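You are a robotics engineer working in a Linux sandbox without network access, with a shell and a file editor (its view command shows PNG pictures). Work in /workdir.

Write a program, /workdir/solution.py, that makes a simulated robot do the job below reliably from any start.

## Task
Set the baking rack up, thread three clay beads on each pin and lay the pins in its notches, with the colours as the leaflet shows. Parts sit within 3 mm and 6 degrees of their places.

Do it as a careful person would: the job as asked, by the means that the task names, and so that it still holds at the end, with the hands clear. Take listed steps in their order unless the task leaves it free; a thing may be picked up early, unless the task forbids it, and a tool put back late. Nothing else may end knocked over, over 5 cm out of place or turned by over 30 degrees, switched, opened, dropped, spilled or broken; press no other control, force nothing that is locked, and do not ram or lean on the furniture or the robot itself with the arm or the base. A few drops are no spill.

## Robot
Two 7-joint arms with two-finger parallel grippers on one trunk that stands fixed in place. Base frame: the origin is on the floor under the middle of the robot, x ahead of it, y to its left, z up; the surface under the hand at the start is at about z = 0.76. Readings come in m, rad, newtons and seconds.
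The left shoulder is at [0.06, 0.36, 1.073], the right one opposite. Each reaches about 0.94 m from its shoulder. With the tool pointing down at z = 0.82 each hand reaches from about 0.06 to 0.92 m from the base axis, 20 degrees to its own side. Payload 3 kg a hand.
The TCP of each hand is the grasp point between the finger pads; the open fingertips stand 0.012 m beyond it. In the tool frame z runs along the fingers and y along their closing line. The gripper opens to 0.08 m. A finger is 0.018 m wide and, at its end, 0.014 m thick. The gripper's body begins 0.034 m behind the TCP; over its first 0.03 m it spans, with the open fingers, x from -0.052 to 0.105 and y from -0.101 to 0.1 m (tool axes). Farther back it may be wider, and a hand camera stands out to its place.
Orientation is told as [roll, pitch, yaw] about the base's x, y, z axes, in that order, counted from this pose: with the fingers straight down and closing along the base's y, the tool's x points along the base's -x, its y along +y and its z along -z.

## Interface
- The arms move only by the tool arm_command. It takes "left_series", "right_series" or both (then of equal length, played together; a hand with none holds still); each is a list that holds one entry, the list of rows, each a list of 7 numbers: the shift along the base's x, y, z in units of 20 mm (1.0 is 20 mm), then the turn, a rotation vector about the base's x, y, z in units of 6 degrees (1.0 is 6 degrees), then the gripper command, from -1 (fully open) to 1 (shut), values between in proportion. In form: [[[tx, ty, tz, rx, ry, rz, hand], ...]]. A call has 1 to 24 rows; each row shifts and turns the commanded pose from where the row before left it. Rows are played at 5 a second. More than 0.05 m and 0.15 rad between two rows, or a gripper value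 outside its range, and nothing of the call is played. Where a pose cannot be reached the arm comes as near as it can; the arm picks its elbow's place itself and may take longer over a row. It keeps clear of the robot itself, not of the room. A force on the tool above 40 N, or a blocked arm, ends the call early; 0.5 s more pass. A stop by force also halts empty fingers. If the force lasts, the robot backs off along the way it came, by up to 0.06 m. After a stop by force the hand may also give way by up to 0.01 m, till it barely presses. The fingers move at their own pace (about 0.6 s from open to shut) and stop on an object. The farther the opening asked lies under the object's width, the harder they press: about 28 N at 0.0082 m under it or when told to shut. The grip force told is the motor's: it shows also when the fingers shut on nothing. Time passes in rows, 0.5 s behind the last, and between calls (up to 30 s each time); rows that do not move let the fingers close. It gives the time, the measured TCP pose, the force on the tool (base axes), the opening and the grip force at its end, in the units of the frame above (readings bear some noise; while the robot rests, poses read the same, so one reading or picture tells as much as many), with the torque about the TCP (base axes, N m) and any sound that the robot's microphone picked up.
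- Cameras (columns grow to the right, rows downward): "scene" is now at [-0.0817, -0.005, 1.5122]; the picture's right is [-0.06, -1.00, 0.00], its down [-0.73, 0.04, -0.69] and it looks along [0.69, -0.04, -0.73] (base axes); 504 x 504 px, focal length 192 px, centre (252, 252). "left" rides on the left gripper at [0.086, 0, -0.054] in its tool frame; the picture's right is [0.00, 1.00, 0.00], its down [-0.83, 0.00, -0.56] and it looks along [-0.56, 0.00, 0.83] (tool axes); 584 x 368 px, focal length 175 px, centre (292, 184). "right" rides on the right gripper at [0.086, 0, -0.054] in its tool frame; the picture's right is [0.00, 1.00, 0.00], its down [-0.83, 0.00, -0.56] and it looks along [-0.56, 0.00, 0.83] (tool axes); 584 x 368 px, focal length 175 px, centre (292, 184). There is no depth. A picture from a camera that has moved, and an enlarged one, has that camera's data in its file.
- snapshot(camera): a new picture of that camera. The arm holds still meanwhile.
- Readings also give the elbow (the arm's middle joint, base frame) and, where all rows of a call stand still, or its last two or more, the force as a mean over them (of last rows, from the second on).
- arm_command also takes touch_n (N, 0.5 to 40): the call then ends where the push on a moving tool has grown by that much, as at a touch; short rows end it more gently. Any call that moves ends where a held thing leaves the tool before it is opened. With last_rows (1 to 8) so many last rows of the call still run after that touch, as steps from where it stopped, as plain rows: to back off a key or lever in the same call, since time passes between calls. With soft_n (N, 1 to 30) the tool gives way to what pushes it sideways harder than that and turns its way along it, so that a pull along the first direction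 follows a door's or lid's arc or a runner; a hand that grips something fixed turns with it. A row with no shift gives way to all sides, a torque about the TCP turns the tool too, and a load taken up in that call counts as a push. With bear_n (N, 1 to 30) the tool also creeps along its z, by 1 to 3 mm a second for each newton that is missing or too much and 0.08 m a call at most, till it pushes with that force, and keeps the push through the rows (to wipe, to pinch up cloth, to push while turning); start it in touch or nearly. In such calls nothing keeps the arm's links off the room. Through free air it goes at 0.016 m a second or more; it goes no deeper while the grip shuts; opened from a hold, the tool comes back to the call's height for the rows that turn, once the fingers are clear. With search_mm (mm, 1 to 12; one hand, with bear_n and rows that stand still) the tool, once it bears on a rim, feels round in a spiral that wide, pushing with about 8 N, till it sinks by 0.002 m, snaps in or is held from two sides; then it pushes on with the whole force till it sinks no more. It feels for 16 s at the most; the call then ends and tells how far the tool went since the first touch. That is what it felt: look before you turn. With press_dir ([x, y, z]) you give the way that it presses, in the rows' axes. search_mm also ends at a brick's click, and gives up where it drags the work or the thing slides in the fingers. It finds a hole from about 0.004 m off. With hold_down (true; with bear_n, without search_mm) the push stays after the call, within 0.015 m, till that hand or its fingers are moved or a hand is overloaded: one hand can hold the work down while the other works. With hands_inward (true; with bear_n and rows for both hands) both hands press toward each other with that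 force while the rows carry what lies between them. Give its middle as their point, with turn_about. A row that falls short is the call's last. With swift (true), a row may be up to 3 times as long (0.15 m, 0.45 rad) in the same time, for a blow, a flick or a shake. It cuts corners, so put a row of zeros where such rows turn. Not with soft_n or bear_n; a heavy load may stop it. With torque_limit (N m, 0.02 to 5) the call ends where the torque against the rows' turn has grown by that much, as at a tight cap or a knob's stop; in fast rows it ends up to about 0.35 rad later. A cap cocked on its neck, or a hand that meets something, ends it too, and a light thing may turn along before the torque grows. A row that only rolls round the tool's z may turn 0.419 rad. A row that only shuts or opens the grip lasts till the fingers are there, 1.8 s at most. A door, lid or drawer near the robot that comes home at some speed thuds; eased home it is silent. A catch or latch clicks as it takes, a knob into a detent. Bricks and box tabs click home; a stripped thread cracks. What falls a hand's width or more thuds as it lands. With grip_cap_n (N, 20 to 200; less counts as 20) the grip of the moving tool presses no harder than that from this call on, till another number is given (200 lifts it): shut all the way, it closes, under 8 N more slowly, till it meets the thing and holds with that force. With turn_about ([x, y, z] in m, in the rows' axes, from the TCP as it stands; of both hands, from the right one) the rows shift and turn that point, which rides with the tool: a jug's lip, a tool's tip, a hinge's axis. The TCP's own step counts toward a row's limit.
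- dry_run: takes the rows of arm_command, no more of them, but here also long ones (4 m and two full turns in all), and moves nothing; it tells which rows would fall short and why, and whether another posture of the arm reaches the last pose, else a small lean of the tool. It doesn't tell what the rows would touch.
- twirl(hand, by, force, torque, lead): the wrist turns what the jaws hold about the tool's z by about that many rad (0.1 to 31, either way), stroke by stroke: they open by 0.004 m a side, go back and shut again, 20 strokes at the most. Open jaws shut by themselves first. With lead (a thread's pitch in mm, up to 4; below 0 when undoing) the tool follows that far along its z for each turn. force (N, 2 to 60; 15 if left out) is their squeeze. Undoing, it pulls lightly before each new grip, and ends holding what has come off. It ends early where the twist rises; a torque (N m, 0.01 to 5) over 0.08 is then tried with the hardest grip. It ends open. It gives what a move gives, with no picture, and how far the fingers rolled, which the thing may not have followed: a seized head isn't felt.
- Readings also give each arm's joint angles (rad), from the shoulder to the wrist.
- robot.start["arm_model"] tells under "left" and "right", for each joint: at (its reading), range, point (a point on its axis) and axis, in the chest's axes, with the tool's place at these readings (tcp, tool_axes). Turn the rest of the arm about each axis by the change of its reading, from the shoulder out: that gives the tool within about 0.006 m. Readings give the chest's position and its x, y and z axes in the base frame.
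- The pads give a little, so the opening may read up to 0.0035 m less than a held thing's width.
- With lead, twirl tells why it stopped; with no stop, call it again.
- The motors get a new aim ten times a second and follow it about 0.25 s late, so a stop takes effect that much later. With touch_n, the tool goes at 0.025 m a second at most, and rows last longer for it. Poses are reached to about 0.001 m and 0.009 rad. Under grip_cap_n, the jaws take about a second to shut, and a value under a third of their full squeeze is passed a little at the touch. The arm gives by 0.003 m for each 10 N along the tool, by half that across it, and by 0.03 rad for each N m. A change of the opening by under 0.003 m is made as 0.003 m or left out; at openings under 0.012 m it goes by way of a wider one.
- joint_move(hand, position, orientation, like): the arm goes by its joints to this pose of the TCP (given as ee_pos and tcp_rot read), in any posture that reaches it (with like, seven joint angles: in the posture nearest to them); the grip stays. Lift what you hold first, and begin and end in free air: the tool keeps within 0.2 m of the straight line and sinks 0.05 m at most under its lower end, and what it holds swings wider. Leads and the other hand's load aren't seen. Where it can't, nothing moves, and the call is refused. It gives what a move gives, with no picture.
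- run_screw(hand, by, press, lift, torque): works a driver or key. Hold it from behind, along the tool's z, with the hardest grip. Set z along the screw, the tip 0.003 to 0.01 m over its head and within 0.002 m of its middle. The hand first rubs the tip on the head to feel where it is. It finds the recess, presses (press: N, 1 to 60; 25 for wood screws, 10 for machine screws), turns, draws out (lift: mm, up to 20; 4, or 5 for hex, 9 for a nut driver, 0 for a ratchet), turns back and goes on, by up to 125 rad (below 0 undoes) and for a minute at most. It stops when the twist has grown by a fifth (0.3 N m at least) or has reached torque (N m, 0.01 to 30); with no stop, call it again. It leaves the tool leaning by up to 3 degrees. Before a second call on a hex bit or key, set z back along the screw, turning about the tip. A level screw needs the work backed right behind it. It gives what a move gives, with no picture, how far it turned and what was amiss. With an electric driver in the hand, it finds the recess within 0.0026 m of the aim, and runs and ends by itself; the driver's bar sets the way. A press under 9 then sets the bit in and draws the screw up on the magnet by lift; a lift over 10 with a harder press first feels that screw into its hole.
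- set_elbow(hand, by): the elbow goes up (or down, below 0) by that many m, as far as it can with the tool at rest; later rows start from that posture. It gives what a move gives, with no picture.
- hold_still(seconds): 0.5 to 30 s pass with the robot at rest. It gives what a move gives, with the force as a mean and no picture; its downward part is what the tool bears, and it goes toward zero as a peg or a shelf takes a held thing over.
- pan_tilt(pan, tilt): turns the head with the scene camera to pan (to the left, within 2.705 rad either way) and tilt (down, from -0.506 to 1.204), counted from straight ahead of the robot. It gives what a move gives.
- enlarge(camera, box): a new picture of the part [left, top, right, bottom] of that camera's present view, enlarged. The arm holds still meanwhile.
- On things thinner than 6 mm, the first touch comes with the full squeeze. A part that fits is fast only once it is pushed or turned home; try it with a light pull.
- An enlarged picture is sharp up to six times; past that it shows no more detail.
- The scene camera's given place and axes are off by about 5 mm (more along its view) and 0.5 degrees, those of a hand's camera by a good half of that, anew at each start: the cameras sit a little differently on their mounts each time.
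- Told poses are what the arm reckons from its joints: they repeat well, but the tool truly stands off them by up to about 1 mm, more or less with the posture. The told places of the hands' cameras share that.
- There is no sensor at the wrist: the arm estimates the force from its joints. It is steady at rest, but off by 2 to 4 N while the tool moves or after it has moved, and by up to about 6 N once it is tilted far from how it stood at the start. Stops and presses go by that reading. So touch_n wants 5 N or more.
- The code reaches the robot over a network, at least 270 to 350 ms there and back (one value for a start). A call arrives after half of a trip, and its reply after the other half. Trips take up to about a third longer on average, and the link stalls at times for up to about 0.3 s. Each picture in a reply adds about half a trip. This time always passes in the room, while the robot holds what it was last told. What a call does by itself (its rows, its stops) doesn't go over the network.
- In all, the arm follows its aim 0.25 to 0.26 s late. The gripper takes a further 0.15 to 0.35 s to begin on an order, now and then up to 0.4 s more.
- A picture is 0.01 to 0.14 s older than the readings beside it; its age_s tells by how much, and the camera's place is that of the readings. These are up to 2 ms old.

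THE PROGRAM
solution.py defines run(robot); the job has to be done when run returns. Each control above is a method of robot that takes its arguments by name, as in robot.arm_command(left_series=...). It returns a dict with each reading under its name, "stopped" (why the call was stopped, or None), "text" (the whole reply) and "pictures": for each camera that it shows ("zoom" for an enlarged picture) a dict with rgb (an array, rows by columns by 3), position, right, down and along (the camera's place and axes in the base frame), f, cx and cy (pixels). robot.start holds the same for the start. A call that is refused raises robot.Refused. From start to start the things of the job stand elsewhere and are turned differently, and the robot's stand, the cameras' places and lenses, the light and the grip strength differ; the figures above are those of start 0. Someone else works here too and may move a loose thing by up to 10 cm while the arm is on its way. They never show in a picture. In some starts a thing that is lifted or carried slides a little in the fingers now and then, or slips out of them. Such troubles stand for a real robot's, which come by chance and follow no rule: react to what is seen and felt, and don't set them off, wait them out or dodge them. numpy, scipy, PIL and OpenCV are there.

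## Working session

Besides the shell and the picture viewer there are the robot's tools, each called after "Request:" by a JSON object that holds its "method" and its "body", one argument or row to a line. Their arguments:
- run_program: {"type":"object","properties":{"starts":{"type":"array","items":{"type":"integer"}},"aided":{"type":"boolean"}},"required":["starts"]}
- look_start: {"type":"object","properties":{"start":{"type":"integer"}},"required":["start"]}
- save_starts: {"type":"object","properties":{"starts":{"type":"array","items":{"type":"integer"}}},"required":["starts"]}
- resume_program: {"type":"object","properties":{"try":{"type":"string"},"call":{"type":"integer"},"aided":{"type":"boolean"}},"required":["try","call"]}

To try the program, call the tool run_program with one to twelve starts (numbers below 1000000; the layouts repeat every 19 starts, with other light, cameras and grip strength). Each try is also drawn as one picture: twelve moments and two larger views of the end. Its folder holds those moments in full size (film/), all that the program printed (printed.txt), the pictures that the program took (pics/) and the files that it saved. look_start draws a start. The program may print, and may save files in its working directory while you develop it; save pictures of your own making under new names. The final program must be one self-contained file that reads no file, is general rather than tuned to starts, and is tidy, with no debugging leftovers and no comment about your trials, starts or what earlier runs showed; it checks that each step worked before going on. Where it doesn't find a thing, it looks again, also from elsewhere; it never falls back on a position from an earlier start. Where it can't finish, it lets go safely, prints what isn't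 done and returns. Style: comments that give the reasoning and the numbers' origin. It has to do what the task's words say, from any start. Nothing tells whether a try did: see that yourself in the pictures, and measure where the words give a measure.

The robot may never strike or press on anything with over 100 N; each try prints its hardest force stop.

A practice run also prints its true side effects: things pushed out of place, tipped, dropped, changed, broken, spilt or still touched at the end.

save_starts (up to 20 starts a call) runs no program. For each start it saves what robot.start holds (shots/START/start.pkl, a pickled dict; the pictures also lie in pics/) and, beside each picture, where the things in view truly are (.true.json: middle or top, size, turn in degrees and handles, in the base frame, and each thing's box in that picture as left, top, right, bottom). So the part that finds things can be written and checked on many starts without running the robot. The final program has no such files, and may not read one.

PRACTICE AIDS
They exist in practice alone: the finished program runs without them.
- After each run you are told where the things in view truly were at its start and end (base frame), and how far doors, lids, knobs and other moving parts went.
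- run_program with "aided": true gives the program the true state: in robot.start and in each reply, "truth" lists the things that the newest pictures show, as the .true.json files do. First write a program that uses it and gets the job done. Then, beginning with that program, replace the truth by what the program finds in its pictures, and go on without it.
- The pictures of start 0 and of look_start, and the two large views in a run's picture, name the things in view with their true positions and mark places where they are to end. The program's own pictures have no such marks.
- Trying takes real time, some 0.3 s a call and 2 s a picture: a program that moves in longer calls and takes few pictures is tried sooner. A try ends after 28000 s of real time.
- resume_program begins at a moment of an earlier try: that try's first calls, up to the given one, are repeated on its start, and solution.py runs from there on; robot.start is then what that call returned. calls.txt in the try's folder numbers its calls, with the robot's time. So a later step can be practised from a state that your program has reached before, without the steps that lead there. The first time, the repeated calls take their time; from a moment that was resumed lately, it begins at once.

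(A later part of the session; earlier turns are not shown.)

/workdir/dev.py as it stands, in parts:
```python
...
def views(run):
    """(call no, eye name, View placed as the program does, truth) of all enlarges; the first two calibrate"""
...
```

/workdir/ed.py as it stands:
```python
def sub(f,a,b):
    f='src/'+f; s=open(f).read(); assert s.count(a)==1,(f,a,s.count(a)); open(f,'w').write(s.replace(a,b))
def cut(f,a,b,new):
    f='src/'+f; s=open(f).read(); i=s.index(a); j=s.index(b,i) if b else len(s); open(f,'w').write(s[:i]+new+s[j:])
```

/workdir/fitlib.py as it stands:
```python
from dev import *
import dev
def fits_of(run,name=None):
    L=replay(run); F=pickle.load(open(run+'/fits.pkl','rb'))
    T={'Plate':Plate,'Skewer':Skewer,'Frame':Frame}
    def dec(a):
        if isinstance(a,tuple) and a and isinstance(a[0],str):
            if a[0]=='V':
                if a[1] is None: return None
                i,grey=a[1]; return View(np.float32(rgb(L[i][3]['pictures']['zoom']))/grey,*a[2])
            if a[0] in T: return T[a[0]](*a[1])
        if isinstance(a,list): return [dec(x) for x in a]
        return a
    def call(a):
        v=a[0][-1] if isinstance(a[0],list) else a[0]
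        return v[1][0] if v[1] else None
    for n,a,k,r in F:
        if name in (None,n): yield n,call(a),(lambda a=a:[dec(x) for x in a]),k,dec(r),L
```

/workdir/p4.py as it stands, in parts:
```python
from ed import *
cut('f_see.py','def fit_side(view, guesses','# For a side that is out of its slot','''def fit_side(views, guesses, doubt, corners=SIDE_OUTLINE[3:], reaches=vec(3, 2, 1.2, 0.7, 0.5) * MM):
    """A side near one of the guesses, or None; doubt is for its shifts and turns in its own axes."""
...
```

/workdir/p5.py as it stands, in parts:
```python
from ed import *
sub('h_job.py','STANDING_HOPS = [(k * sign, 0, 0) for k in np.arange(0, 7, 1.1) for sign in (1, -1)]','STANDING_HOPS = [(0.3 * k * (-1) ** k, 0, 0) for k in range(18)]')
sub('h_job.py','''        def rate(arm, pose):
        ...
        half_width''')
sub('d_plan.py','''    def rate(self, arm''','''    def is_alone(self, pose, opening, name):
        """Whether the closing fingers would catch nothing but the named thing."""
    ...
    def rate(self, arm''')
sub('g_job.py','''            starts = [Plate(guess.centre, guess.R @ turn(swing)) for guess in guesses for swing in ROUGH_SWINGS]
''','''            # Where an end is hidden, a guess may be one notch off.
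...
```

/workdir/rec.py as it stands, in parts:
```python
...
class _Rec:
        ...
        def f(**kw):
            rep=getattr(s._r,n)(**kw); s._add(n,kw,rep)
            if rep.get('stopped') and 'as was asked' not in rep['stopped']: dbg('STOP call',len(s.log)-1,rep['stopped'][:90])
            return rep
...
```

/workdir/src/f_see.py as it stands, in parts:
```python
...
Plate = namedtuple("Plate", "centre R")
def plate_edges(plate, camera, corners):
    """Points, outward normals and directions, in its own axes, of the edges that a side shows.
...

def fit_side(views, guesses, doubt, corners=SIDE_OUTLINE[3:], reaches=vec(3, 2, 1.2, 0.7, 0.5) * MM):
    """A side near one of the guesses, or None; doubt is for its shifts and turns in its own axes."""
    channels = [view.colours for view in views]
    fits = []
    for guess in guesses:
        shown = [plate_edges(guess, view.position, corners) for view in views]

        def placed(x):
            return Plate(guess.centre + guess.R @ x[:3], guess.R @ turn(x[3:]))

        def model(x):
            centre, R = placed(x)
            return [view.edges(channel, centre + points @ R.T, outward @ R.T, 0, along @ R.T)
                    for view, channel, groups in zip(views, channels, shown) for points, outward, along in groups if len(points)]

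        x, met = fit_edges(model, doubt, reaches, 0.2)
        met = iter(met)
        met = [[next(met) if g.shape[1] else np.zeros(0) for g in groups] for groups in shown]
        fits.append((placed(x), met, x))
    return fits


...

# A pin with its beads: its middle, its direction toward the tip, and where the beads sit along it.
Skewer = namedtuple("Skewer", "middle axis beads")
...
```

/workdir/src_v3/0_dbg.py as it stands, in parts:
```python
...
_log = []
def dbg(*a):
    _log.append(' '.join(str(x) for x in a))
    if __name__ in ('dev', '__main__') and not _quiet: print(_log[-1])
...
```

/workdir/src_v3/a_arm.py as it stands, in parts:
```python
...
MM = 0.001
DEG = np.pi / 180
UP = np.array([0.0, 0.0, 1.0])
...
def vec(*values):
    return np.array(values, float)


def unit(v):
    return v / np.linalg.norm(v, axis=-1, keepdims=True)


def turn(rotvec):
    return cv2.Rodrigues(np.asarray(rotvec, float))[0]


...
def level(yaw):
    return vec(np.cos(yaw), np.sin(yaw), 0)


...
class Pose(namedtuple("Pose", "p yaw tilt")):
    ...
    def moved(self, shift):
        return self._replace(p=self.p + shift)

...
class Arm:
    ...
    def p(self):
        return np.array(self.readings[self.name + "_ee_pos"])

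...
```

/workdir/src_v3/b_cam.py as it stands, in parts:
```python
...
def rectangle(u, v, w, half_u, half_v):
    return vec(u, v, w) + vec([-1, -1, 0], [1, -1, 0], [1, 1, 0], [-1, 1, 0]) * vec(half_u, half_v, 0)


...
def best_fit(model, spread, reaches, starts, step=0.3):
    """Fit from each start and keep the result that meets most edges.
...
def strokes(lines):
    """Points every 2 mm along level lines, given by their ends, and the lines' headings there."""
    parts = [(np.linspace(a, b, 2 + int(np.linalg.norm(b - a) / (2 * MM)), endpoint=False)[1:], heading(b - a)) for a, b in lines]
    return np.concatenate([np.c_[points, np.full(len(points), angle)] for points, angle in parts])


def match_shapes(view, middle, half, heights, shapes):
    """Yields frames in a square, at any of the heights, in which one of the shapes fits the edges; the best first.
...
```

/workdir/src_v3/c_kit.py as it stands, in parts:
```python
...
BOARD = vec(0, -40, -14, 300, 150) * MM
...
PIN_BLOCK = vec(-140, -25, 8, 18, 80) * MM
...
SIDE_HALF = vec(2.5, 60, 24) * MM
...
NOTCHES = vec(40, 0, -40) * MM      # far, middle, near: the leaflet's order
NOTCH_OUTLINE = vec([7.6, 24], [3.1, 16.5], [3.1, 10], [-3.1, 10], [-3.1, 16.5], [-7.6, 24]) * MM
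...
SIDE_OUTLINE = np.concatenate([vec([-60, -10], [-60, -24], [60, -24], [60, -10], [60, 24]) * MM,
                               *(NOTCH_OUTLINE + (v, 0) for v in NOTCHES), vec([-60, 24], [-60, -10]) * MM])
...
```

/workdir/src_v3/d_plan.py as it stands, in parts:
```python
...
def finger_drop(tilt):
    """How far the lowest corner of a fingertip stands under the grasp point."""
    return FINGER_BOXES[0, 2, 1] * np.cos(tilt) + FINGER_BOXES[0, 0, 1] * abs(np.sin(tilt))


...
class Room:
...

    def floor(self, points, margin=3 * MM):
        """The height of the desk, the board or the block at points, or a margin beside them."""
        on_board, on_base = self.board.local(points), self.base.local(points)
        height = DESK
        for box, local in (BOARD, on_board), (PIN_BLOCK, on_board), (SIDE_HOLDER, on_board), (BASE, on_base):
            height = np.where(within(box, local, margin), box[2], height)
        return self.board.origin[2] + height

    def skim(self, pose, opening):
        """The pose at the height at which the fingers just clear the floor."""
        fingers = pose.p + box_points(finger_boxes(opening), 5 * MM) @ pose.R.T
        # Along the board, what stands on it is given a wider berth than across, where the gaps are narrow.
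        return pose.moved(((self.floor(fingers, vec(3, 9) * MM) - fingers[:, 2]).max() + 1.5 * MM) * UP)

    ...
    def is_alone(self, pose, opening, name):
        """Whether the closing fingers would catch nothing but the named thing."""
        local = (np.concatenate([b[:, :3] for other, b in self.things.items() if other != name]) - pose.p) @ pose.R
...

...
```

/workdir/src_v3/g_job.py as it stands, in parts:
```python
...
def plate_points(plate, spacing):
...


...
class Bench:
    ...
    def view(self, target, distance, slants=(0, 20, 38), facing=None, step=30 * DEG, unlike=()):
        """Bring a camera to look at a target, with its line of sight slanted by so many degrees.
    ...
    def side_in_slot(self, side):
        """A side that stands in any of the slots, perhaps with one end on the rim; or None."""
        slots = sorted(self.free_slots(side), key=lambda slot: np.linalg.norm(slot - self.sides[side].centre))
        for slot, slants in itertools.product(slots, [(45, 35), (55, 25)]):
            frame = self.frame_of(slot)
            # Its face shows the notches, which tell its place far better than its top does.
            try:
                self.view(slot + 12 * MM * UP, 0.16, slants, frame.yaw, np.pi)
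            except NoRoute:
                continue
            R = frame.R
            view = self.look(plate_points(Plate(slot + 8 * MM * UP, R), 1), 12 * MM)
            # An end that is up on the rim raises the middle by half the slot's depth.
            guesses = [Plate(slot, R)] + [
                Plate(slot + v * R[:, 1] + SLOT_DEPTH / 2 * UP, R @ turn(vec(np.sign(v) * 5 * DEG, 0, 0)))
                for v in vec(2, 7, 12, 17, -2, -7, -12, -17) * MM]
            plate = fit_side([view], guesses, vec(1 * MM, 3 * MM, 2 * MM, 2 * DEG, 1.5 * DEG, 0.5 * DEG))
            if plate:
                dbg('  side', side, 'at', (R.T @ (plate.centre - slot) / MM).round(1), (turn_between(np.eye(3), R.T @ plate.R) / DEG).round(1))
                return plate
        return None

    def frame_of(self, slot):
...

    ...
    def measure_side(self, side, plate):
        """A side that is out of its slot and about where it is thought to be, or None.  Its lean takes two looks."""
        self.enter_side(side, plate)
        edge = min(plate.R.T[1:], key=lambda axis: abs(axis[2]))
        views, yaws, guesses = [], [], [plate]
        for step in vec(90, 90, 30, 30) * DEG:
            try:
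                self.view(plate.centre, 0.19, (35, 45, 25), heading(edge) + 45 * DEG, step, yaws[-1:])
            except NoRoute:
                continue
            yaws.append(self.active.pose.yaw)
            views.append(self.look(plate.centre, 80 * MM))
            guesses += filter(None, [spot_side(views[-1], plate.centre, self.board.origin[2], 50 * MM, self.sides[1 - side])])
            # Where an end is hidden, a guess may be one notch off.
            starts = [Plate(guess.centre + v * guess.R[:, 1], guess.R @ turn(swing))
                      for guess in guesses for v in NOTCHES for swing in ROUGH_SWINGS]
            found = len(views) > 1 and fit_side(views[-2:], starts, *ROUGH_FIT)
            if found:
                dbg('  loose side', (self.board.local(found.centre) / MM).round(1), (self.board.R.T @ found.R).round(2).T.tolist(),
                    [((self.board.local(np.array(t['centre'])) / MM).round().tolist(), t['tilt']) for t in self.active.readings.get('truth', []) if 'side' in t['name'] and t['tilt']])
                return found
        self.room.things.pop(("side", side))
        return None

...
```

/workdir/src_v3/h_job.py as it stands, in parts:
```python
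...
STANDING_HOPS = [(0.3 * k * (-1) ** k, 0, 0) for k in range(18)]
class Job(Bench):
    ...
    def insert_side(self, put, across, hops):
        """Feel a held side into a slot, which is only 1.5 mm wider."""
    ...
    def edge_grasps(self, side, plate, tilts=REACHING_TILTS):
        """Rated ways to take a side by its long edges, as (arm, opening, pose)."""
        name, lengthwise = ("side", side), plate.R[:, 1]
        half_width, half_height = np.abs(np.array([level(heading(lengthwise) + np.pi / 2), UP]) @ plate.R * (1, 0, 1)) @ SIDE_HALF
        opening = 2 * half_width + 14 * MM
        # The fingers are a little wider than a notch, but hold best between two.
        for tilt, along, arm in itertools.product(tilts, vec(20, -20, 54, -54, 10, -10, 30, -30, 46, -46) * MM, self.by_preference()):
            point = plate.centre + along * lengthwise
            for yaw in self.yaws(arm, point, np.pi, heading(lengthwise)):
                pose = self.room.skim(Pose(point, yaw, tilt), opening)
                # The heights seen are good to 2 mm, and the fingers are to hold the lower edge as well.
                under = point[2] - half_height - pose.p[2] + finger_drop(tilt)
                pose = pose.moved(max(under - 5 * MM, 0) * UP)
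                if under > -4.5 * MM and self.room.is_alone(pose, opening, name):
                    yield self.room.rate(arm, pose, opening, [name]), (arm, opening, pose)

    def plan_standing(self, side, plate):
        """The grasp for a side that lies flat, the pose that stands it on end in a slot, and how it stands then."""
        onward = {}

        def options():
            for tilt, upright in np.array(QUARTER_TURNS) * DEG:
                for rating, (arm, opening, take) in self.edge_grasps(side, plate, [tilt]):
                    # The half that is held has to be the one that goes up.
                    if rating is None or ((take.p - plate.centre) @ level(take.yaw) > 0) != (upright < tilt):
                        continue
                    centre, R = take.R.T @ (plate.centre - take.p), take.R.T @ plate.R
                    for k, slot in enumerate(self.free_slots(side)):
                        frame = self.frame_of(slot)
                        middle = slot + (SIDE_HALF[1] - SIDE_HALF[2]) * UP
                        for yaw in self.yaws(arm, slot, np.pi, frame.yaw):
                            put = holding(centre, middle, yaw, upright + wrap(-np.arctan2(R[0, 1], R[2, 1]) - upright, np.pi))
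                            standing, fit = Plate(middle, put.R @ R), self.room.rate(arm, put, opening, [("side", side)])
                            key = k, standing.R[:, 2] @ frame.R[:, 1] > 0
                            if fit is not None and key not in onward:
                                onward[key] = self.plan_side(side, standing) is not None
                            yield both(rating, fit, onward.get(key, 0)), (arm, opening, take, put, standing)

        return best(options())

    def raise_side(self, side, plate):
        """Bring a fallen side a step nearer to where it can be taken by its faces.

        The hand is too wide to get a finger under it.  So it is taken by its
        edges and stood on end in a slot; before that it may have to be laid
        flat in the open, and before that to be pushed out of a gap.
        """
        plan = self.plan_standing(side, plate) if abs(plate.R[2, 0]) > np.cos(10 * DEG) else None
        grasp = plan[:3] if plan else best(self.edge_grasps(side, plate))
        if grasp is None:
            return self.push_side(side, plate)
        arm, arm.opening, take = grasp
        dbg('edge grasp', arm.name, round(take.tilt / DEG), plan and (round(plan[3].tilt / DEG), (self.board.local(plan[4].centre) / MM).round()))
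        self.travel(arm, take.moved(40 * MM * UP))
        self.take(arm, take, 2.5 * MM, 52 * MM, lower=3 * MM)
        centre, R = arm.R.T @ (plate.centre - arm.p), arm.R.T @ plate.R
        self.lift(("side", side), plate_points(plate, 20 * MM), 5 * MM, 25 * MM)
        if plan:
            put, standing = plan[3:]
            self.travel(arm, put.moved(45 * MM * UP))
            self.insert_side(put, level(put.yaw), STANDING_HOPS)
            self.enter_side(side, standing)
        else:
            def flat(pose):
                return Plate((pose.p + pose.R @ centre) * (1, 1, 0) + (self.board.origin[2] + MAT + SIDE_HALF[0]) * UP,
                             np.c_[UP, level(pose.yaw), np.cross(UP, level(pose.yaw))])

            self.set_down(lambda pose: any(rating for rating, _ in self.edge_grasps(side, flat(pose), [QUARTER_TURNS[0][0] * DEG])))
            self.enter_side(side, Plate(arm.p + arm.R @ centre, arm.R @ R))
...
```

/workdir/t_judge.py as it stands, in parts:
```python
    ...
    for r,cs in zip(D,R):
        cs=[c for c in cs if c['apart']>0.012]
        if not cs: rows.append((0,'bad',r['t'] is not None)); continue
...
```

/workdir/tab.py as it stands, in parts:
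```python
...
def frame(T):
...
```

```bash
cd /workdir && sed -i "s/c\['apart'\]>0.012/c['apart']>0.012 and c['face']>0.12/" t_judge.py && python3 t_judge.py
```

```text
all 0.4: 113/2/14/58 | 0.45: 113/2/11/44 | 0.5: 113/2/9/28 | 0.55: 113/1/8/17 | 0.6: 110/1/6/9 | 0.65: 104/1/2/7
1 1 0 0.4: 113/2/15/67 | 0.45: 113/2/15/57 | 0.5: 112/2/13/45 | 0.55: 111/2/11/33 | 0.6: 105/2/8/24 | 0.65: 98/1/4/11
1 1 .5 0.4: 111/4/14/61 | 0.45: 111/3/12/53 | 0.5: 111/3/11/42 | 0.55: 111/3/8/27 | 0.6: 107/1/7/18 | 0.65: 104/1/5/9
1 2 .5 0.4: 114/2/12/52 | 0.45: 113/2/12/39 | 0.5: 113/2/8/25 | 0.55: 112/1/6/14 | 0.6: 107/1/2/8 | 0.65: 104/1/0/4
1 1 1 m.3 0.4: 112/3/15/52 | 0.45: 112/2/13/40 | 0.5: 111/2/12/31 | 0.55: 111/1/6/16 | 0.6: 106/1/5/10 | 0.65: 101/1/0/6
1 1 .5 m.5 0.4: 114/2/13/44 | 0.45: 113/2/8/29 | 0.5: 112/2/7/17 | 0.55: 108/1/1/11 | 0.6: 102/1/0/4 | 0.65: 96/1/0/2
count 0.4: 113/3/13/69 | 0.45: 113/3/13/69 | 0.5: 113/3/12/67 | 0.55: 113/2/10/60 | 0.6: 111/2/10/39 | 0.65: 110/2/9/30
4 0.59 n 0 1 1 [11, 35, 28] [29, 58, 28] 0.99 0.08
5 0.61 n 1 29 29 [25, 23, 29] [29, 58, 56] 0.77 -0.58
15 0.53 n 0 72 72 [30, 30, 27] [58, 92, 28] 0.22 0.98
28 0.72 n 1 75 38 [28, 33, 28] [35, 67, 28] 0.83 -0.0
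30 0.67 n 1 46 46 [26, 22, 24] [29, 63, 28] 0.84 -0.02
32 0.62 n 0 64 64 [25, 13, 26] [29, 58, 28] 0.92 -0.09
33 0.65 n 2 35 35 [22, 21, 28] [29, 58, 28] 0.97 -0.01
34 0.56 n 1 50 31 [36, 34, 28] [76, 79, 28] 0.25 0.98
36 0.51 t 1 119 85 [45, 11, 27] [67, 83, 28] 0.37 0.99
37 0.54 n 1 40 34 [20, 24, 27] [29, 58, 56] 0.68 -0.91
39 0.51 n 0 999 227 [23, 12, 32] [29, 58, 56] 0.76 -0.75
40 0.81 n 1 999 156 [29, 30, 28] [29, 58, 28] 0.93 0.0
45 0.69 n 0 47 31 [30, 21, 27] [33, 64, 28] 0.85 0.0
46 0.5 n 2 51 37 [54, 16, 7] [58, 82, 28] 0.91 -0.2
47 0.62 n 1 66 64 [29, 5, 26] [29, 58, 28] 0.92 0.34
48 0.64 n 0 999 165 [31, 24, 28] [35, 52, 56] 0.27 -0.81
49 0.54 n 1 999 167 [45, 9, 27] [58, 92, 28] 0.5 0.95
55 0.66 n 1 999 31 [20, 30, 25] [29, 58, 28] 0.89 -0.01
75 0.55 n 2 999 246 [49, 44, 5] [58, 102, 28] 0.26 0.97
97 0.53 n 1 122 122 [23, 41, 8] [29, 102, 30] 0.41 -0.76
100 0.61 n 1 999 142 [46, 26, 26] [58, 97, 28] 0.49 0.83
102 0.6 n 0 4 4 [24, 15, 26] [29, 73, 28] 0.71 0.06
103 0.56 n 0 2 2 [23, 22, 15] [29, 63, 28] 0.85 0.11
104 0.56 n 2 73 73 [26, 8, 41] [29, 58, 56] 0.31 -0.79
105 0.54 n 2 57 32 [29, 12, 11] [29, 73, 28] 0.94 0.68
108 0.56 n 1 58 44 [21, 23, 16] [29, 58, 28] 0.95 0.47
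110 0.55 n 2 999 144 [24, 10, 42] [29, 58, 56] 0.99 -0.5
130 0.56 n 2 123 88 [50, 18, 28] [73, 82, 28] 0.27 0.97
131 0.56 n 0 103 103 [22, 22, 26] [29, 102, 30] 0.34 -0.29
132 0.54 n 0 112 112 [28, 34, 20] [44, 87, 30] 0.55 -0.26
133 0.52 t 0 999 85 [36, 25, 26] [67, 83, 28] 0.35 0.94
134 0.52 n 2 999 380 [20, 10, 53] [29, 68, 56] 0.7 -0.56
136 0.54 n 1 46 46 [19, 15, 52] [29, 63, 56] 0.7 -0.42
138 0.71 n 1 54 54 [28, 27, 28] [30, 77, 28] 0.91 0.8
140 0.54 n 0 999 343 [26, 28, 7] [33, 64, 28] 0.93 -0.02
141 0.57 n 0 999 268 [35, 32, 27] [61, 89, 28] 0.33 0.92
142 0.53 n 0 999 246 [29, 23, 1] [29, 78, 28] 0.79 0.01
144 0.5 n 0 39 28 [28, 30, 27] [61, 94, 28] 0.26 0.83
146 0.63 n 0 108 108 [18, 31, 26] [29, 63, 28] 0.87 -0.48
155 0.77 n 2 999 156 [29, 24, 28] [29, 58, 28] 0.9 0.0
157 0.51 t 0 114 82 [41, 7, 27] [58, 92, 28] 0.51 0.95
166 0.56 n 0 999 258 [21, 30, 17] [29, 58, 56] 0.42 -0.29
167 0.6 n 1 999 117 [24, 21, 35] [29, 58, 56] 0.68 0.07
168 0.56 n 0 999 229 [38, 33, 27] [58, 116, 30] 0.43 0.8
171 0.59 n 1 1 1 [29, 59, 21] [58, 97, 28] 0.6 0.19
173 0.61 n 0 999 335 [27, 30, 9] [31, 61, 28] 0.92 -0.23
187 0.69 n 0 43 43 [26, 27, 49] [29, 68, 56] 0.55 -0.02
188 0.72 n 2 74 74 [27, 31, 28] [29, 83, 28] 0.72 0.0
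189 0.7 n 0 42 42 [29, 21, 49] [29, 68, 56] 0.53 -0.01
190 0.68 n 0 43 43 [26, 26, 48] [29, 68, 56] 0.54 -0.02
191 0.64 n 2 204 78 [29, 9, 25] [29, 58, 28] 0.83 -0.93
192 0.57 n 0 31 31 [21, 18, 26] [29, 78, 28] 0.74 0.14
193 0.63 n 2 170 65 [50, 33, 16] [54, 90, 28] 0.94 -0.68
194 0.71 n 0 86 32 [26, 25, 25] [29, 58, 28] 0.94 0.7
195 0.84 n 0 999 183 [29, 35, 28] [29, 58, 28] 0.89 -0.02
196 0.57 n 2 999 165 [23, 18, 42] [32, 55, 56] 0.33 -0.78
197 0.74 n 1 999 197 [29, 22, 52] [29, 58, 56] 0.99 0.18
```

```bash
cd /workdir && python3 - <<'E'
from ed import *
cut('f_see.py','def fit_side(','# A pin with its beads: its middle','''def fit_side(views, guesses, other, doubt, corners=SIDE_OUTLINE[3:], reaches=vec(3, 2, 1.2, 0.7, 0.5) * MM):
    """A side near one of the guesses that is not the other one, or None.

    doubt is for its shifts and turns in its own axes.
    """
    channels = [view.colours for view in views]
    # Any straight edge matches those that run lengthwise, and the lower ones are lost in what its face mirrors.
    weights = vec(1, 2, 0.5)
    fits = []
    for guess in guesses:
        shown = [(k, weight, edges) for k, view in enumerate(views)
                 for weight, edges in zip(weights, plate_edges(guess, view.position, corners)) if edges.size]

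        def placed(x):
            return Plate(guess.centre + guess.R @ x[:3], guess.R @ turn(x[3:]))

        def model(x):
            centre, R = placed(x)
            return [views[k].edges(channels[k], centre + points @ R.T, outward @ R.T, 0, along @ R.T)
                    for k, _, (points, outward, along) in shown]

        x, met = best_fit(model, doubt, reaches, [None], 0.2)
        plate = placed(x)
        view_of, weight, _ = zip(*shown)
        shares = np.bincount(view_of, met * weight) / np.bincount(view_of, weight)
        # Seen edge on, its whole outline is a mere line.
        aslant = max(abs(unit(plate.centre - view.position) @ plate.R[:, 0]) for view in views) > 0.12
        apart = np.linalg.norm(np.cross(other.centre - plate.centre, other.R[:, 1])) > 12 * MM
        fits.append(((shares.mean() + shares.min()) / 2 * aslant * apart, plate))
    share, plate = max(fits, key=lambda fit: fit[0])
    dbg('   side fit', len(views), np.sort([f[0] for f in fits])[::-1][:4].round(2))
    return plate if share > 0.56 else None


# For a side that is out of its slot: turns to start from, then the doubt, the outline and the reaches of the fit.
ROUGH_SWINGS = np.r_[np.zeros((1, 3)), np.diag([5, 10, 5]), -np.diag([5, 10, 5]), vec([0, 20, 0], [0, -20, 0])] * DEG
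ROUGH_FIT = vec(5 * MM, 3 * MM, 4 * MM, 4 * DEG, 10 * DEG, 6 * DEG), SIDE_OUTLINE, vec(5, 4, 3, 2, 1.2, 0.7, 0.5) * MM


def spot_side(view, middle, z, half, other):
    """A side that lies or leans anyhow in a square about height z, and is not the other one; or None."""
    # Lying, it is told by its three notches, which look less deep when they are seen aslant.
    notch = np.r_[vec([12, 24]) * MM, NOTCH_OUTLINE, vec([-12, 24]) * MM] - (0, SIDE_HALF[2])
    notches = [strokes(line for v in NOTCHES for line in itertools.pairwise(notch * (1, depth) + (v, 0))) for depth in (1, 0.65)]
    # Standing, it shows little more than the tops of the four teeth between them.
    ends = SIDE_OUTLINE[SIDE_OUTLINE[:, 1] == SIDE_HALF[2], 0].reshape(4, 2)
    teeth = [rectangle(tooth.mean(), 0, 0, np.ptp(tooth) / 2, SIDE_HALF[0]) for tooth in ends]
    tops = [strokes(line for tooth in teeth for line in zip(tooth[:, :2], np.roll(tooth[:, :2], -1, 0)))]
    other_crest = other.centre + SIDE_HALF[2] * other.R[:, 2]
    guesses = []
    for shapes, heights, leans, face in ((notches, vec(-9, 7, 23, 39, 55), np.arange(-54, 127, 18), 1),
                                         (tops, vec(23, 39, 55), vec(72, 90, 108), 0)):
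        crests = (crest for crest in match_shapes(view, middle, half, z + heights * MM, shapes)
                  if np.linalg.norm(np.cross(other_crest - crest.origin, unit(crest.origin - view.position))) > 15 * MM)
        for crest, lean, pitch in itertools.product(itertools.islice(crests, 3), leans * DEG, vec(0, -12, 12) * DEG):
            R = crest.R @ turn(vec(0, pitch, 0)) @ turn(vec(lean, 0, 0)) @ vec([0, 1, 0], [0, 0, 1], [1, 0, 0])
            guesses.append(Plate(crest.origin - R @ (SIDE_HALF * (face, 0, 1)), R))
    return fit_side([view], guesses, other, *ROUGH_FIT)


''')
sub('g_job.py','plate = fit_side([view], guesses, vec(1 * MM','plate = fit_side([view], guesses, self.sides[1 - side], vec(1 * MM')
sub('g_job.py','fit_side(views[-2:], starts, *ROUGH_FIT)','fit_side(views[-2:], starts, self.sides[1 - side], *ROUGH_FIT)')
E
cat > t_nom.py <<'E'
from fitlib import *
import dev
far=Plate(vec(5,5,5),np.eye(3)); rows=[]
for run in sorted(glob.glob('runs/032_*')+glob.glob('runs/029_*')+glob.glob('runs/025_*')):
    for n,i,args,k,r,L in fits_of(run,'fit_side'):
        a=args()
        if len(a)!=3: continue
        vs=a[0] if isinstance(a[0],list) else [a[0]]
        dev._quiet=True; dev._log.clear(); p=fit_side(vs,a[1],far,a[2]); sc=dev._log[-1].split('[')[1].split()[0]
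        T=np.array([t['centre'] for t in L[i][3]['truth'] if 'side' in t['name']]+[[9,9,9]])
        def err(q): d=T-q.centre; return (d[np.linalg.norm(d,axis=1).argmin()]@q.R/MM)
        there=np.linalg.norm(err(a[1][0]))<12
        if there and p and r: rows.append(np.r_[float(sc.strip(']')),err(r),err(p)])
        else: print(run,i,there,sc,'old',r and err(r).round(1),'new',p and err(p).round(1))
rows=np.array(rows); print(len(rows),np.sort(rows[:,0])[:12]); print(rows[:,1:].mean(0).round(2),rows[:,1:].std(0).round(2),np.abs(rows[:,1:]).max(0).round(1))
E
cat src/0_dbg.py; timeout 570 python3 t_nom.py
```

```text
import numpy as _np
_np.set_printoptions(suppress=True, linewidth=250)
_log = []
def dbg(*a):
    _log.append(' '.join(str(x) for x in a))
    if __name__ in ('dev', '__main__') and not _quiet: print(_log[-1])
_quiet = False
runs/025_start1 47 True 0.55 old [ 0.3  0.2 -0.3] new None
runs/025_start53 54 True 0.55 old [-0.1  0.7  0.2] new None
runs/025_start63 119 False 0.28 old None new None
runs/025_start63 127 False 0.26 old None new None
runs/025_start63 130 False 0.13 old None new None
runs/025_start63 133 False 0.22 old None new None
runs/025_start63 136 False 0.05 old None new None
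runs/025_start63 139 False 0.15 old None new None
runs/025_start63 155 False 0.15 old None new None
runs/025_start63 158 False 0.04 old None new None
runs/025_start63 161 False 0.16 old None new None
runs/025_start63 164 False 0.15 old None new None
runs/025_start63 167 False 0.07 old None new None
runs/025_start63 170 False 0.13 old None new None
runs/025_start63 176 False 0.08 old None new None
runs/025_start63 179 False 0.04 old None new None
runs/025_start63 182 False 0.21 old None new None
runs/025_start63 185 False 0.19 old None new None
runs/025_start63 188 False 0.08 old None new None
runs/025_start63 191 False 0.15 old None new None
runs/025_start63 197 False 0.09 old None new None
runs/025_start63 205 False 0.25 old None new None
runs/025_start63 208 False 0.13 old None new None
runs/025_start63 211 False 0.2 old None new None
runs/025_start63 214 False 0.04 old None new None
runs/025_start63 217 False 0.04 old None new None
runs/025_start63 229 False 0.14 old None new None
runs/025_start63 237 False 0.04 old None new None
runs/025_start63 240 False 0.21 old None new None
runs/025_start63 243 False 0.18 old None new None
runs/025_start63 246 False 0.08 old None new None
runs/025_start63 249 False 0.12 old None new None
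runs/025_start63 255 False 0.08 old None new None
runs/025_start63 263 False 0.25 old None new None
runs/025_start63 266 False 0.14 old None new None
runs/025_start63 269 False 0.19 old None new None
runs/025_start63 272 False 0.05 old None new None
runs/025_start63 275 False 0.13 old None new None
runs/025_start63 287 False 0.14 old None new None
runs/025_start63 295 False 0.04 old None new None
runs/025_start63 298 False 0.19 old None new None
runs/025_start63 301 False 0.16 old None new None
runs/025_start63 304 False 0.07 old None new None
runs/025_start63 307 False 0.21 old None new None
runs/025_start63 313 False 0.14 old None new None
runs/025_start63 321 False 0.26 old None new None
runs/025_start63 324 False 0.16 old None new None
runs/025_start63 327 False 0.21 old None new None
runs/025_start63 330 False 0.05 old None new None
runs/025_start63 333 False 0.04 old None new None
runs/025_start63 345 False 0.15 old None new None
runs/025_start63 353 False 0.04 old None new None
runs/025_start63 356 False 0.18 old None new None
runs/025_start63 359 False 0.23 old None new None
runs/025_start63 362 False 0.08 old None new None
runs/025_start63 365 False 0.12 old None new None
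runs/025_start65 41 True 0.51 old [ 0.9 -0.4  0.5] new None
runs/029_start0 61 False 0.08 old None new None
runs/029_start0 64 False 0.13 old None new None
runs/029_start0 97 False 0.27 old None new None
runs/029_start0 105 False 0.21 old None new None
runs/029_start0 113 False 0.14 old None new None
runs/029_start0 121 False 0.15 old None new None
runs/029_start0 125 False 0.09 old None new None
runs/029_start0 133 False 0.06 old None new None
runs/029_start1 79 False 0.09 old None new None
runs/029_start1 87 False 0.11 old None new None
runs/029_start1 90 False 0.04 old None new None
runs/029_start1 93 False 0.14 old None new None
runs/029_start1 96 False 0.07 old None new None
runs/029_start1 99 False 0.07 old None new None
runs/029_start1 198 False 0.11 old None new None
runs/029_start1 201 False 0.05 old None new None
runs/029_start1 204 False 0.09 old None new None
runs/029_start1 207 False 0.12 old None new None
runs/029_start1 210 False 0.06 old None new None
runs/029_start1 213 False 0.12 old None new None
runs/029_start1 559 False 0.09 old None new None
runs/029_start1 562 False 0.05 old None new None
runs/029_start1 570 False 0.06 old None new None
runs/029_start1 573 False 0.11 old None new None
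runs/029_start1 576 False 0.05 old None new None
runs/029_start1 579 False 0.14 old None new None
runs/029_start1 1067 False 0.07 old None new None
runs/029_start1 1070 False 0.14 old None new None
runs/029_start1 1073 False 0.05 old None new None
runs/029_start1 1076 False 0.14 old None new None
runs/029_start1 1079 False 0.07 old None new None
runs/029_start1 1082 False 0.08 old None new None
runs/029_start1 1272 False 0.1 old None new None
runs/029_start1 1275 False 0.06 old None new None
runs/029_start1 1278 False 0.08 old None new None
runs/029_start1 1281 False 0.11 old None new None
runs/029_start1 1284 False 0.06 old None new None
runs/029_start1 1287 False 0.12 old None new None
runs/029_start10 62 False 0.08 old None new None
runs/029_start10 70 False 0.08 old None new None
runs/029_start10 73 False 0.14 old None new None
runs/029_start10 76 False 0.13 old None new None
runs/029_start10 79 False 0.05 old None new None
runs/029_start10 82 False 0.03 old None new None
runs/029_start10 351 False 0.15 old None new None
runs/029_start10 359 False 0.23 old None new None
runs/029_start10 362 False 0.16 old None new None
runs/029_start10 365 False 0.2 old None new None
runs/029_start7 62 False 0.07 old None new None
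runs/029_start7 65 False 0.05 old None new None
runs/029_start7 73 False 0.1 old None new None
runs/029_start7 80 False 0.16 old None new None
runs/029_start7 86 False 0.06 old None new None
runs/029_start7 89 False 0.15 old None new None
runs/029_start7 646 False 0.17 old None new None
runs/029_start7 649 False 0.16 old None new None
runs/029_start7 652 False 0.07 old None new None
runs/029_start7 655 False 0.05 old None new None
runs/032_start68 73 True 0.54 old [-0.5 -0.2  0.2] new None
runs/032_start77 69 True 0.52 old [-0.4  0.4  0.4] new None
105 [0.56 0.57 0.57 0.58 0.59 0.6  0.61 0.61 0.61 0.62 0.62 0.62]
[-0.03  0.12  0.85 -0.02  0.1   0.74] [0.64 0.44 0.36 0.62 0.44 0.37] [1.7 1.3 1.9 1.5 1.3 1.5]
```

```bash
cd /workdir && python3 - <<'E'
from ed import *
sub('f_see.py','''def fit_side(views, guesses, other, doubt, corners=SIDE_OUTLINE[3:], reaches=vec(3, 2, 1.2, 0.7, 0.5) * MM):
    """A side near one of the guesses that is not the other one, or None.

    doubt is for its shifts and turns in its own axes.
    """
''','''# How a side is sought: the doubt about its shifts and turns in its own axes,
# its outline, the reaches of the fit, and the share of edges that must be met.
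# The more freedom a fit has, the more edges it meets by chance.
Search = namedtuple("Search", "doubt corners reaches least")
IN_SLOT = Search(vec(1 * MM, 3 * MM, 2 * MM, 2 * DEG, 1.5 * DEG, 0.5 * DEG),
                 SIDE_OUTLINE[3:], vec(3, 2, 1.2, 0.7, 0.5) * MM, 0.45)
LOOSE = Search(vec(5 * MM, 3 * MM, 4 * MM, 4 * DEG, 10 * DEG, 6 * DEG),
               SIDE_OUTLINE, vec(5, 4, 3, 2, 1.2, 0.7, 0.5) * MM, 0.56)


def fit_side(views, guesses, other, search):
    """A side near one of the guesses that is not the other one, or None."""
''')
sub('f_see.py','plate_edges(guess, view.position, corners)) if','plate_edges(guess, view.position, search.corners)) if')
sub('f_see.py','x, met = best_fit(model, doubt, reaches, [None], 0.2)\n        plate','x, met = best_fit(model, search.doubt, search.reaches, [None], 0.2)\n        plate')
sub('f_see.py','return plate if share > 0.56 else None','return plate if share > search.least else None')
cut('f_see.py','# For a side that is out of its slot: turns','def spot_side(','')
sub('f_see.py','other, *ROUGH_FIT)','other, LOOSE)')
sub('g_job.py','vec(1 * MM, 3 * MM, 2 * MM, 2 * DEG, 1.5 * DEG, 0.5 * DEG))','IN_SLOT)')
sub('g_job.py','self.sides[1 - side], *ROUGH_FIT)','self.sides[1 - side], LOOSE)')
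sub('g_job.py','''        views, yaws, guesses = [], [], [plate]
''','''        swings = np.r_[np.zeros((1, 3)), np.diag([5, 10, 5]), -np.diag([5, 10, 5]), vec([0, 20, 0], [0, -20, 0])] * DEG
        views, yaws, guesses = [], [], [plate]
''')
sub('g_job.py','for swing in ROUGH_SWINGS]','for swing in swings]')
E
grep -n "def fallen_side" -A18 src/g_job.py | head -30; (timeout 575 python3 t_spot.py)
```

```text
305:    def fallen_side(self, side):
306-        """A side that lies or leans anywhere, or None."""
307-        # One that stands up shows its notches only from aside.
308-        looks = [((0, 20, 38), None, 30 * DEG)] + [((35, 45, 25), self.board.yaw + k * np.pi / 2, np.pi) for k in range(2)]
309-        for patches in FALL_PATCHES, np.r_[PATCHES, FAR_PATCHES]:
310-            for (slants, facing, step), middle in itertools.product(looks, self.board.at(patches)):
311-                try:
312-                    view = self.overlook(middle, slants, facing, step)
313-                except NoRoute:
314-                    continue
315-                plate = spot_side(view, middle, self.board.origin[2], PATCH_HALF, self.sides[1 - side])
316-                plate = plate and self.measure_side(side, plate)
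317-                if plate:
318-                    return plate
319-        return None
320-
321-    def find_side(self, side):
322-        known = self.sides[side]
323-        plate = not self.in_slot(side, known) and self.measure_side(side, known) or self.side_in_slot(side)
027_start12 [-215.  -25.   15.] 0 5:- 6:1 7:1
027_start4 [-40.  -0.  20.] 0 15:- 16:- 17:-
027_start9 [-130.  -75.   30.] 10 27:2 28:75 29:2 30:46
027_start9 [-255.  -25.   15.] 0 31:136 32:- 33:35
028_start0 [-70. -10.  -0.] 60 34:- 35:1 36:- 37:-
028_start1 [-235.   10.   25.] 0 44:1 45:47 46:- 47:-
029_start0 [-65. -10.  -0.] 60 88:- 89:1 90:1
029_start0 [40. -0. 50.] 90 95:- 96:- 97:-
029_start10 [30.  0.  0.] 90 101:4 102:2 103:- 104:4
029_start10 [-255.  -25.   50.] 90 105:- 106:- 107:- 108:-
029_start10 [40.  0. 20.] 0 109:-
029_start7 [40.  0. 50.] 90 130:- 131:101 132:-
030_start1 [-240.  -25.   25.] 0 136:- 137:1 138:54 139:2
030_start21 [40. -0. 20.] 0 143:-
030_start23 [-70. -10.  -0.] 60 144:- 145:1 146:108
030_start25 [-65. -15.  -0.] 60 157:- 158:1 159:2
030_start28 [-180.  -70.   -5.] 110 187:43 188:2 189:42 190:47
030_start28 [110. -30.  10.] 180 191:- 192:2 193:- 194:88
hit 113 near 6 wrong 6 miss 28 false [40, 48, 55, 155, 173, 195, 197] time 5.550548159714901
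```

```bash
cd /workdir && python3 - <<'E'
from ed import *
sub('h_job.py','''        """Rated ways to take a side by its long edges, as (arm, opening, pose)."""''','''        """Rated ways to take a side from above across its width, however it leans, as (arm, opening, pose)."""''')
sub('h_job.py','''        opening = 2 * half_width + 14 * MM
''','''        opening, points = 2 * half_width + 14 * MM, plate_points(plate, 8 * MM)
        # Unless it stands on edge, the fingers are to hold its lower edge as well.
        lowest = half_height * (half_width > 8 * MM)
''')
sub('h_job.py','''                # The heights seen are good to 2 mm, and the fingers are to hold the lower edge as well.
                under = point[2] - half_height - pose.p[2] + finger_drop(tilt)
                pose = pose.moved(max(under - 5 * MM, 0) * UP)
                if under > -4.5 * MM and self.room.is_alone(pose, opening, name):
''','''                # The heights seen are good to 2 mm.
                under = point[2] - lowest - pose.p[2] + finger_drop(tilt)
                pose = pose.moved(max(under - 5 * MM, 0) * UP)
                x, _, z = ((points - pose.p) @ pose.R).T
                meets_palm = ((np.abs(x) < 25 * MM) & (z < -29 * MM)).any()
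                if under > -4.5 * MM and not meets_palm and self.room.is_alone(pose, opening, name):
''')
sub('h_job.py','''        """The grasp for a side that lies flat, the pose that stands it on end in a slot, and how it stands then."""
        onward = {}
''','''        """The grasp, the pose that stands a side on end in a slot, and how it stands then; or None."""
        slope = np.arccos(min(abs(plate.R[2, 0]), 1))
        # One that leans turns between the closing fingers, and so cannot be aimed at a slot.
        if 10 * DEG < slope < 80 * DEG:
            return None
        facing = np.pi / 2 * (slope > 45 * DEG)
        onward = {}
''')
sub('h_job.py','''for yaw in self.yaws(arm, slot, np.pi, frame.yaw):
                            put = holding''','''for yaw in self.yaws(arm, slot, np.pi, frame.yaw + facing):
                            put = holding''')
sub('h_job.py','''        plan = self.plan_standing(side, plate) if abs(plate.R[2, 0]) > np.cos(10 * DEG) else None
''','''        plan = self.plan_standing(side, plate)
''')
sub('h_job.py','''self.insert_side(put, level(put.yaw), STANDING_HOPS)''','''self.insert_side(put, self.frame_of(standing.centre).R[:, 0], STANDING_HOPS)''')
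E
cat t_fall3.py | head -40
```

```text
from sim import *
class Stop(Exception): pass
def P(j,c,R): 
    R=np.array(R,float).T; u,_,v=np.linalg.svd(R); return Plate(j.board.at(vec(*c)*MM),j.board.R@u@v)
def lean(u,v,z,deg,yaw=90):
    d=deg*DEG; R=turn(UP*(yaw-90)*DEG)@np.c_[[-np.sin(d),0,np.cos(d)],[0,1,0],[-np.cos(d),0,-np.sin(d)]]; return (u,v,z),R.T
cases=[('edge24',1,lean(-68.4,-12.5,-2,24)),('edge15',0,lean(-82.3,-1.4,-4,15)),('edge15b',0,lean(-82.6,32,-4,15)),
 ('corr',0,lean(-92,-20,-11.5,0)),('holder',0,lean(-238,-25,24,90)),('h|b',0,lean(-172,-25,0,33)),('onother',0,lean(-238,-25,11,29))]
for st in map(int,sys.argv[1:]):
    out=[]
    for name,side,(c,R) in cases:
        j=setup(st); j.leaflet=Frame(j.board.at(LEAFLET_HOME), j.board.yaw); j.enter_leaflet(j.leaflet,0)
        if side: j.enter_side(0,Plate(j.base.at(SIDE_SEATS[0]),j.base.R))
        pl=P(j,c,R); j.enter_side(side,pl); t0=time.time()
        def stop(*a): raise Stop
        j.travel=stop; dev._log.clear()
        try:
            if j.plan_side(side,pl): dbg('face')
            else: j.raise_side(side,pl)
        except Stop: pass
        except Trouble: dbg('NONE')
        out.append('%s: %s (%.0fs)'%(name,dev._log[-1].replace('array','').replace('  ',' '),time.time()-t0))
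    print(st,'; '.join(out))
```

```bash
cd /workdir && sed -e "s/^cases=.*/cases=[('upside',1,lean(110,-32,10,90)),('upside2',1,lean(-7,-125,10,90,20)),('upright',1,lean(110,-32,10,-90)),('flat',1,lean(150,-60,-11.5,0,50)),('edge24',1,lean(-68.4,-12.5,-2,24)),/" -e "s/^ ('corr'.*/ ('corr',0,lean(-92,-20,-11.5,0))]/" t_fall3.py > t_fall4.py && timeout 570 python3 t_fall4.py 0 1 3 5 7
```

```text
0 upside: edge grasp right -15 (75, ([38., 0., 50.])) (1s); upside2: edge grasp right -15 (75, ([38., 0., 50.])) (1s); upright: face (0s); flat: edge grasp left 35 (-55, ([38., 0., 50.])) (0s); edge24: push left -15 [ 0. 65. 0.] (3s); corr: push left -15 [ -0. -65.  0.] (4s)
1 upside: edge grasp right -15 (75, ([-255., -25.,  50.])) (2s); upside2: edge grasp right -15 (75, ([-255., -25.,  50.])) (1s); upright: face (0s); flat: edge grasp left 25 (-65, ([-255., -25.,  50.])) (1s); edge24: push right -15 [ 0. 65. 0.] (4s); corr: push right -15 [ 0. 75. 0.] (3s)
3 upside: edge grasp right -15 (75, ([38., 0., 50.])) (1s); upside2: edge grasp right -15 (75, ([38., 0., 50.])) (1s); upright: face (0s); flat: edge grasp right 35 (-55, ([38., 0., 50.])) (0s); edge24: NONE (3s); corr: push right -15 [ -0. -65.  0.] (3s)
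5 upside: edge grasp left 35 (-55, ([-255., -25.,  50.])) (0s); upside2: edge grasp left 35 (-55, ([-255., -25.,  50.])) (1s); upright: face (1s); flat: edge grasp left 35 (-55, ([-255., -25.,  50.])) (0s); edge24: push left 0 [ -0. -95.  0.] (4s); corr: NONE (4s)
7 upside: edge grasp right -15 (75, ([38., 0., 50.])) (1s); upside2: edge grasp right -15 (75, ([38., 0., 50.])) (1s); upright: face (0s); flat: edge grasp right 35 (-55, ([38., 0., 50.])) (0s); edge24: push left -15 [ 0. 65. 0.] (4s); corr: push left -15 [-0. 75. 0.] (4s)
```

```bash
cd /workdir && python3 - <<'E'
from ed import *
sub('d_plan.py','''    def floor(self, points, margin=3 * MM):''','''    def floor(self, points, margin=3 * MM, block=PIN_BLOCK):''')
sub('d_plan.py','''(BOARD, on_board), (PIN_BLOCK, on_board), (SIDE''','''(BOARD, on_board), (block, on_board), (SIDE''')
sub('d_plan.py','''        # Along the board, what stands on it is given a wider berth than across, where the gaps are narrow.
        return pose.moved(((self.floor(fingers, vec(3, 9) * MM) - fingers[:, 2]).max() + 1.5 * MM) * UP)''','''        # The block is the highest step, where a leaning finger needs the widest berth; at its ends there is room for that.
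        floor = self.floor(fingers, block=PIN_BLOCK + vec(0, 0, 0, 0, 6 * MM))
        return pose.moved(((floor - fingers[:, 2]).max() + 1.5 * MM) * UP)''')
E
timeout 570 python3 t_fall4.py 0 1 3 5 7 | cut -d';' -f5-;  timeout 300 python3 t_fall3.py 0 2 3 9 10
```

```text
 edge24: push left -15 [ 0. 65. 0.] (4s); corr: push left -15 [ 0. 65. 0.] (3s)
 edge24: push right -15 [ 0. 65. 0.] (4s); corr: push right -15 [ 0. 65. 0.] (3s)
 edge24: NONE (3s); corr: push right -15 [ -0. -65.  0.] (3s)
 edge24: push left 0 [ -0. -95.  0.] (4s); corr: NONE (4s)
 edge24: push left -15 [ 0. 65. 0.] (4s); corr: push left -15 [ 0. 65. 0.] (4s)
0 edge24: push left -15 [ 0. 65. 0.] (3s); edge15: push left -15 [-0. 55. 0.] (4s); edge15b: edge grasp right 0 None (0s); corr: push left -15 [ 0. 65. 0.] (3s); holder: push left 30 [ 0. -45.  0.] (5s); h|b: NONE (3s); onother: push left -15 [ 0. -45.  0.] (4s)
2 edge24: push left 0 [ -0. -65.  0.] (3s); edge15: push left 0 [ 0. 55. 0.] (4s); edge15b: edge grasp left 0 None (0s); corr: NONE (3s); holder: push left 0 [ -0. -45.  0.] (7s); h|b: push left -30 [ 0. 65. 0.] (3s); onother: push left 0 [ 0. 45. 0.] (5s)
3 edge24: NONE (3s); edge15: NONE (3s); edge15b: NONE (3s); corr: push right -15 [ -0. -65.  0.] (3s); holder: NONE (5s); h|b: NONE (3s); onother: NONE (4s)
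9 edge24: push left 0 [ 0. 65. 0.] (4s); edge15: push left 0 [ 0. 55. 0.] (4s); edge15b: edge grasp left 0 None (0s); corr: push left -15 [ -0. -105.  0.] (4s); holder: push left 0 [ 0. 45. 0.] (6s); h|b: push left -30 [ 0. 65. 0.] (3s); onother: push left 0 [ 0. 45. 0.] (5s)
10 edge24: push right -15 [ 0. 65. 0.] (3s); edge15: push right -15 [ 0. 55. 0.] (4s); edge15b: edge grasp left 0 None (0s); corr: push right -15 [ -0. -95.  0.] (3s); holder: push left 0 [ 0. 45. 0.] (6s); h|b: push left -30 [ 0. 65. 0.] (3s); onother: push left 0 [ 0. 45. 0.] (5s)
```

```bash
cd /workdir && grep -h -E "loose side|edge grasp|push|TROUBLE" runs/029_start0/dbg.txt runs/030_start23/dbg.txt runs/030_start25/dbg.txt | cut -c1-150 | head -30; sed -i 's/PIN_BLOCK + vec(0, 0, 0, 0, 6 \* MM)/PIN_BLOCK + vec(0, 0, 0, 0, 0 * MM)/' src/d_plan.py; timeout 300 python3 t_fall3.py 0 3; sed -i 's/PIN_BLOCK + vec(0, 0, 0, 0, 0 \* MM)/PIN_BLOCK + vec(0, 0, 0, 0, 6 * MM)/' src/d_plan.py; cat sim.py | head -30
```

```text
TROUBLE the left hand's fingers are empty 88.2
TROUBLE the left hand's fingers are empty 151.8
  loose side [-66.  -10.6  -2.1] [[-0.54, 0.0, 0.84], [-0.0, -1.0, 0.0], [0.84, -0.0, 0.54]] [([-67.0, -10.0, -1.0], 61)]
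push right -15 [ 0. 95.  0.]
  loose side [-76.5  79.4  -4.2] [[-0.36, -0.0, 0.93], [0.01, -1.0, 0.0], [0.93, 0.01, 0.36]] [([-76.0, 81.0, -3.0], 69)]
edge grasp right 0 None
  loose side [  31.6 -139.8  -12.6] [[-0.0, -0.01, 1.0], [1.0, 0.0, 0.0], [-0.0, 1.0, 0.01]] [([32.0, -139.0, -12.0], 90)]
edge grasp left 35 (-55, array([38., -1., 50.]))
  loose side [38.3 -1.3 48.9] [[-1.0, 0.01, -0.0], [-0.0, 0.0, 1.0], [0.01, 1.0, -0.0]] [([37.0, -2.0, 50.0], 90)]
TROUBLE the left hand's fingers are empty 94.8
TROUBLE the left hand's fingers are empty 192.3
  loose side [-68.8 -11.9  -2.3] [[-0.45, 0.0, 0.89], [-0.0, -1.0, -0.0], [0.89, -0.0, 0.45]] [([-69.0, -12.0, -1.0], 63)]
push right -15 [ 0. 65.  0.]
  loose side [-75.3  48.6  -3.6] [[-0.36, 0.0, 0.93], [-0.0, -1.0, 0.0], [0.93, -0.0, 0.36]] [([-76.0, 48.0, -3.0], 68)]
edge grasp right 0 None
  loose side [  -7.5 -125.2    9.8] [[0.01, 1.0, -0.03], [-1.0, 0.01, 0.01], [0.01, 0.03, 1.0]] []
TROUBLE the left hand's fingers are empty 110.1
TROUBLE the left hand's fingers are empty 345.0
  loose side [-66.8 -15.3  -1.8] [[-0.48, 0.01, 0.88], [-0.0, -1.0, 0.01], [0.88, -0.0, 0.48]] [([-67.0, -14.0, -1.0], 61)]
push right -15 [ 0. 65.  0.]
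  loose side [-72.8  43.9  -3.5] [[-0.39, 0.0, 0.92], [0.01, -1.0, 0.0], [0.92, 0.01, 0.39]] [([-73.0, 44.0, -3.0], 67)]
edge grasp left 0 None
TROUBLE the left hand stopped: stopped in row 3 (left hand): the held thing left the tool; the commanded pose is now the measured one 575.3
TROUBLE a side of the rack is not to be found 1808.8
0 edge24: push left -15 [ 0. 65. 0.] (4s); edge15: push left -15 [-0. 55. 0.] (4s); edge15b: edge grasp right 0 None (0s); corr: push left -15 [ 0. 65. 0.] (3s); holder: push left 30 [ 0. -45.  0.] (5s); h|b: NONE (3s); onother: push left -15 [ 0. -45.  0.] (4s)
3 edge24: NONE (3s); edge15: NONE (3s); edge15b: NONE (3s); corr: push right -15 [ -0. -65.  0.] (3s); holder: NONE (5s); h|b: NONE (3s); onother: NONE (4s)
"""offline planning check for all layouts"""
from dev import *
import dev
from tab import things
dev._quiet=True
class Rb:
    def __init__(s,st): s.start=pickle.load(open(f'shots/{st}/start.pkl','rb'))
def setup(st):
    j=Job(Rb(st)); j.furnish(true_board(st)); j.active=j.arms[0]
    T=things(st)
    lf=[t for t in T if 'leaflet' in t['name']]
    bs=[t for t in T if t['name']=='clay bead']
    j.beads=[Bead(k//3,k%3,None) for k in range(len(bs))]
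    for b,t in zip(j.beads,bs): j.enter_bead(b,vec(*t['centre'])); b.t=t
    return j
if __name__=='__main__':
  for st in map(int,sys.argv[1:]):
    j=setup(st); t0=time.time(); out=[]
    for side in range(2):
        arm,op,take,put,k=j.plan_side(side,j.sides[side]); assert k==side; out.append('%s t%d v%d'%(arm.name[0],round(put.tilt/DEG),round(j.base.local(put.p)[1]/MM)))
        j.enter_side(side,Plate(j.base.at(SIDE_SEATS[side]),j.base.R))
    for p in range(3): j.enter_pin(p,j.pins[p]._replace(beads=STACKED))
    for b in j.beads:
        top=0
        for r,g in j.grasps(b,b.centre,UP):
            top=max(top,r or 0)
            if top>1.8: break
        if top<1.8: out.append('%s %.2f'%((j.board.local(b.centre)/MM).round(),top))
    print(st,len(j.beads),round(time.time()-t0,1),out)
```

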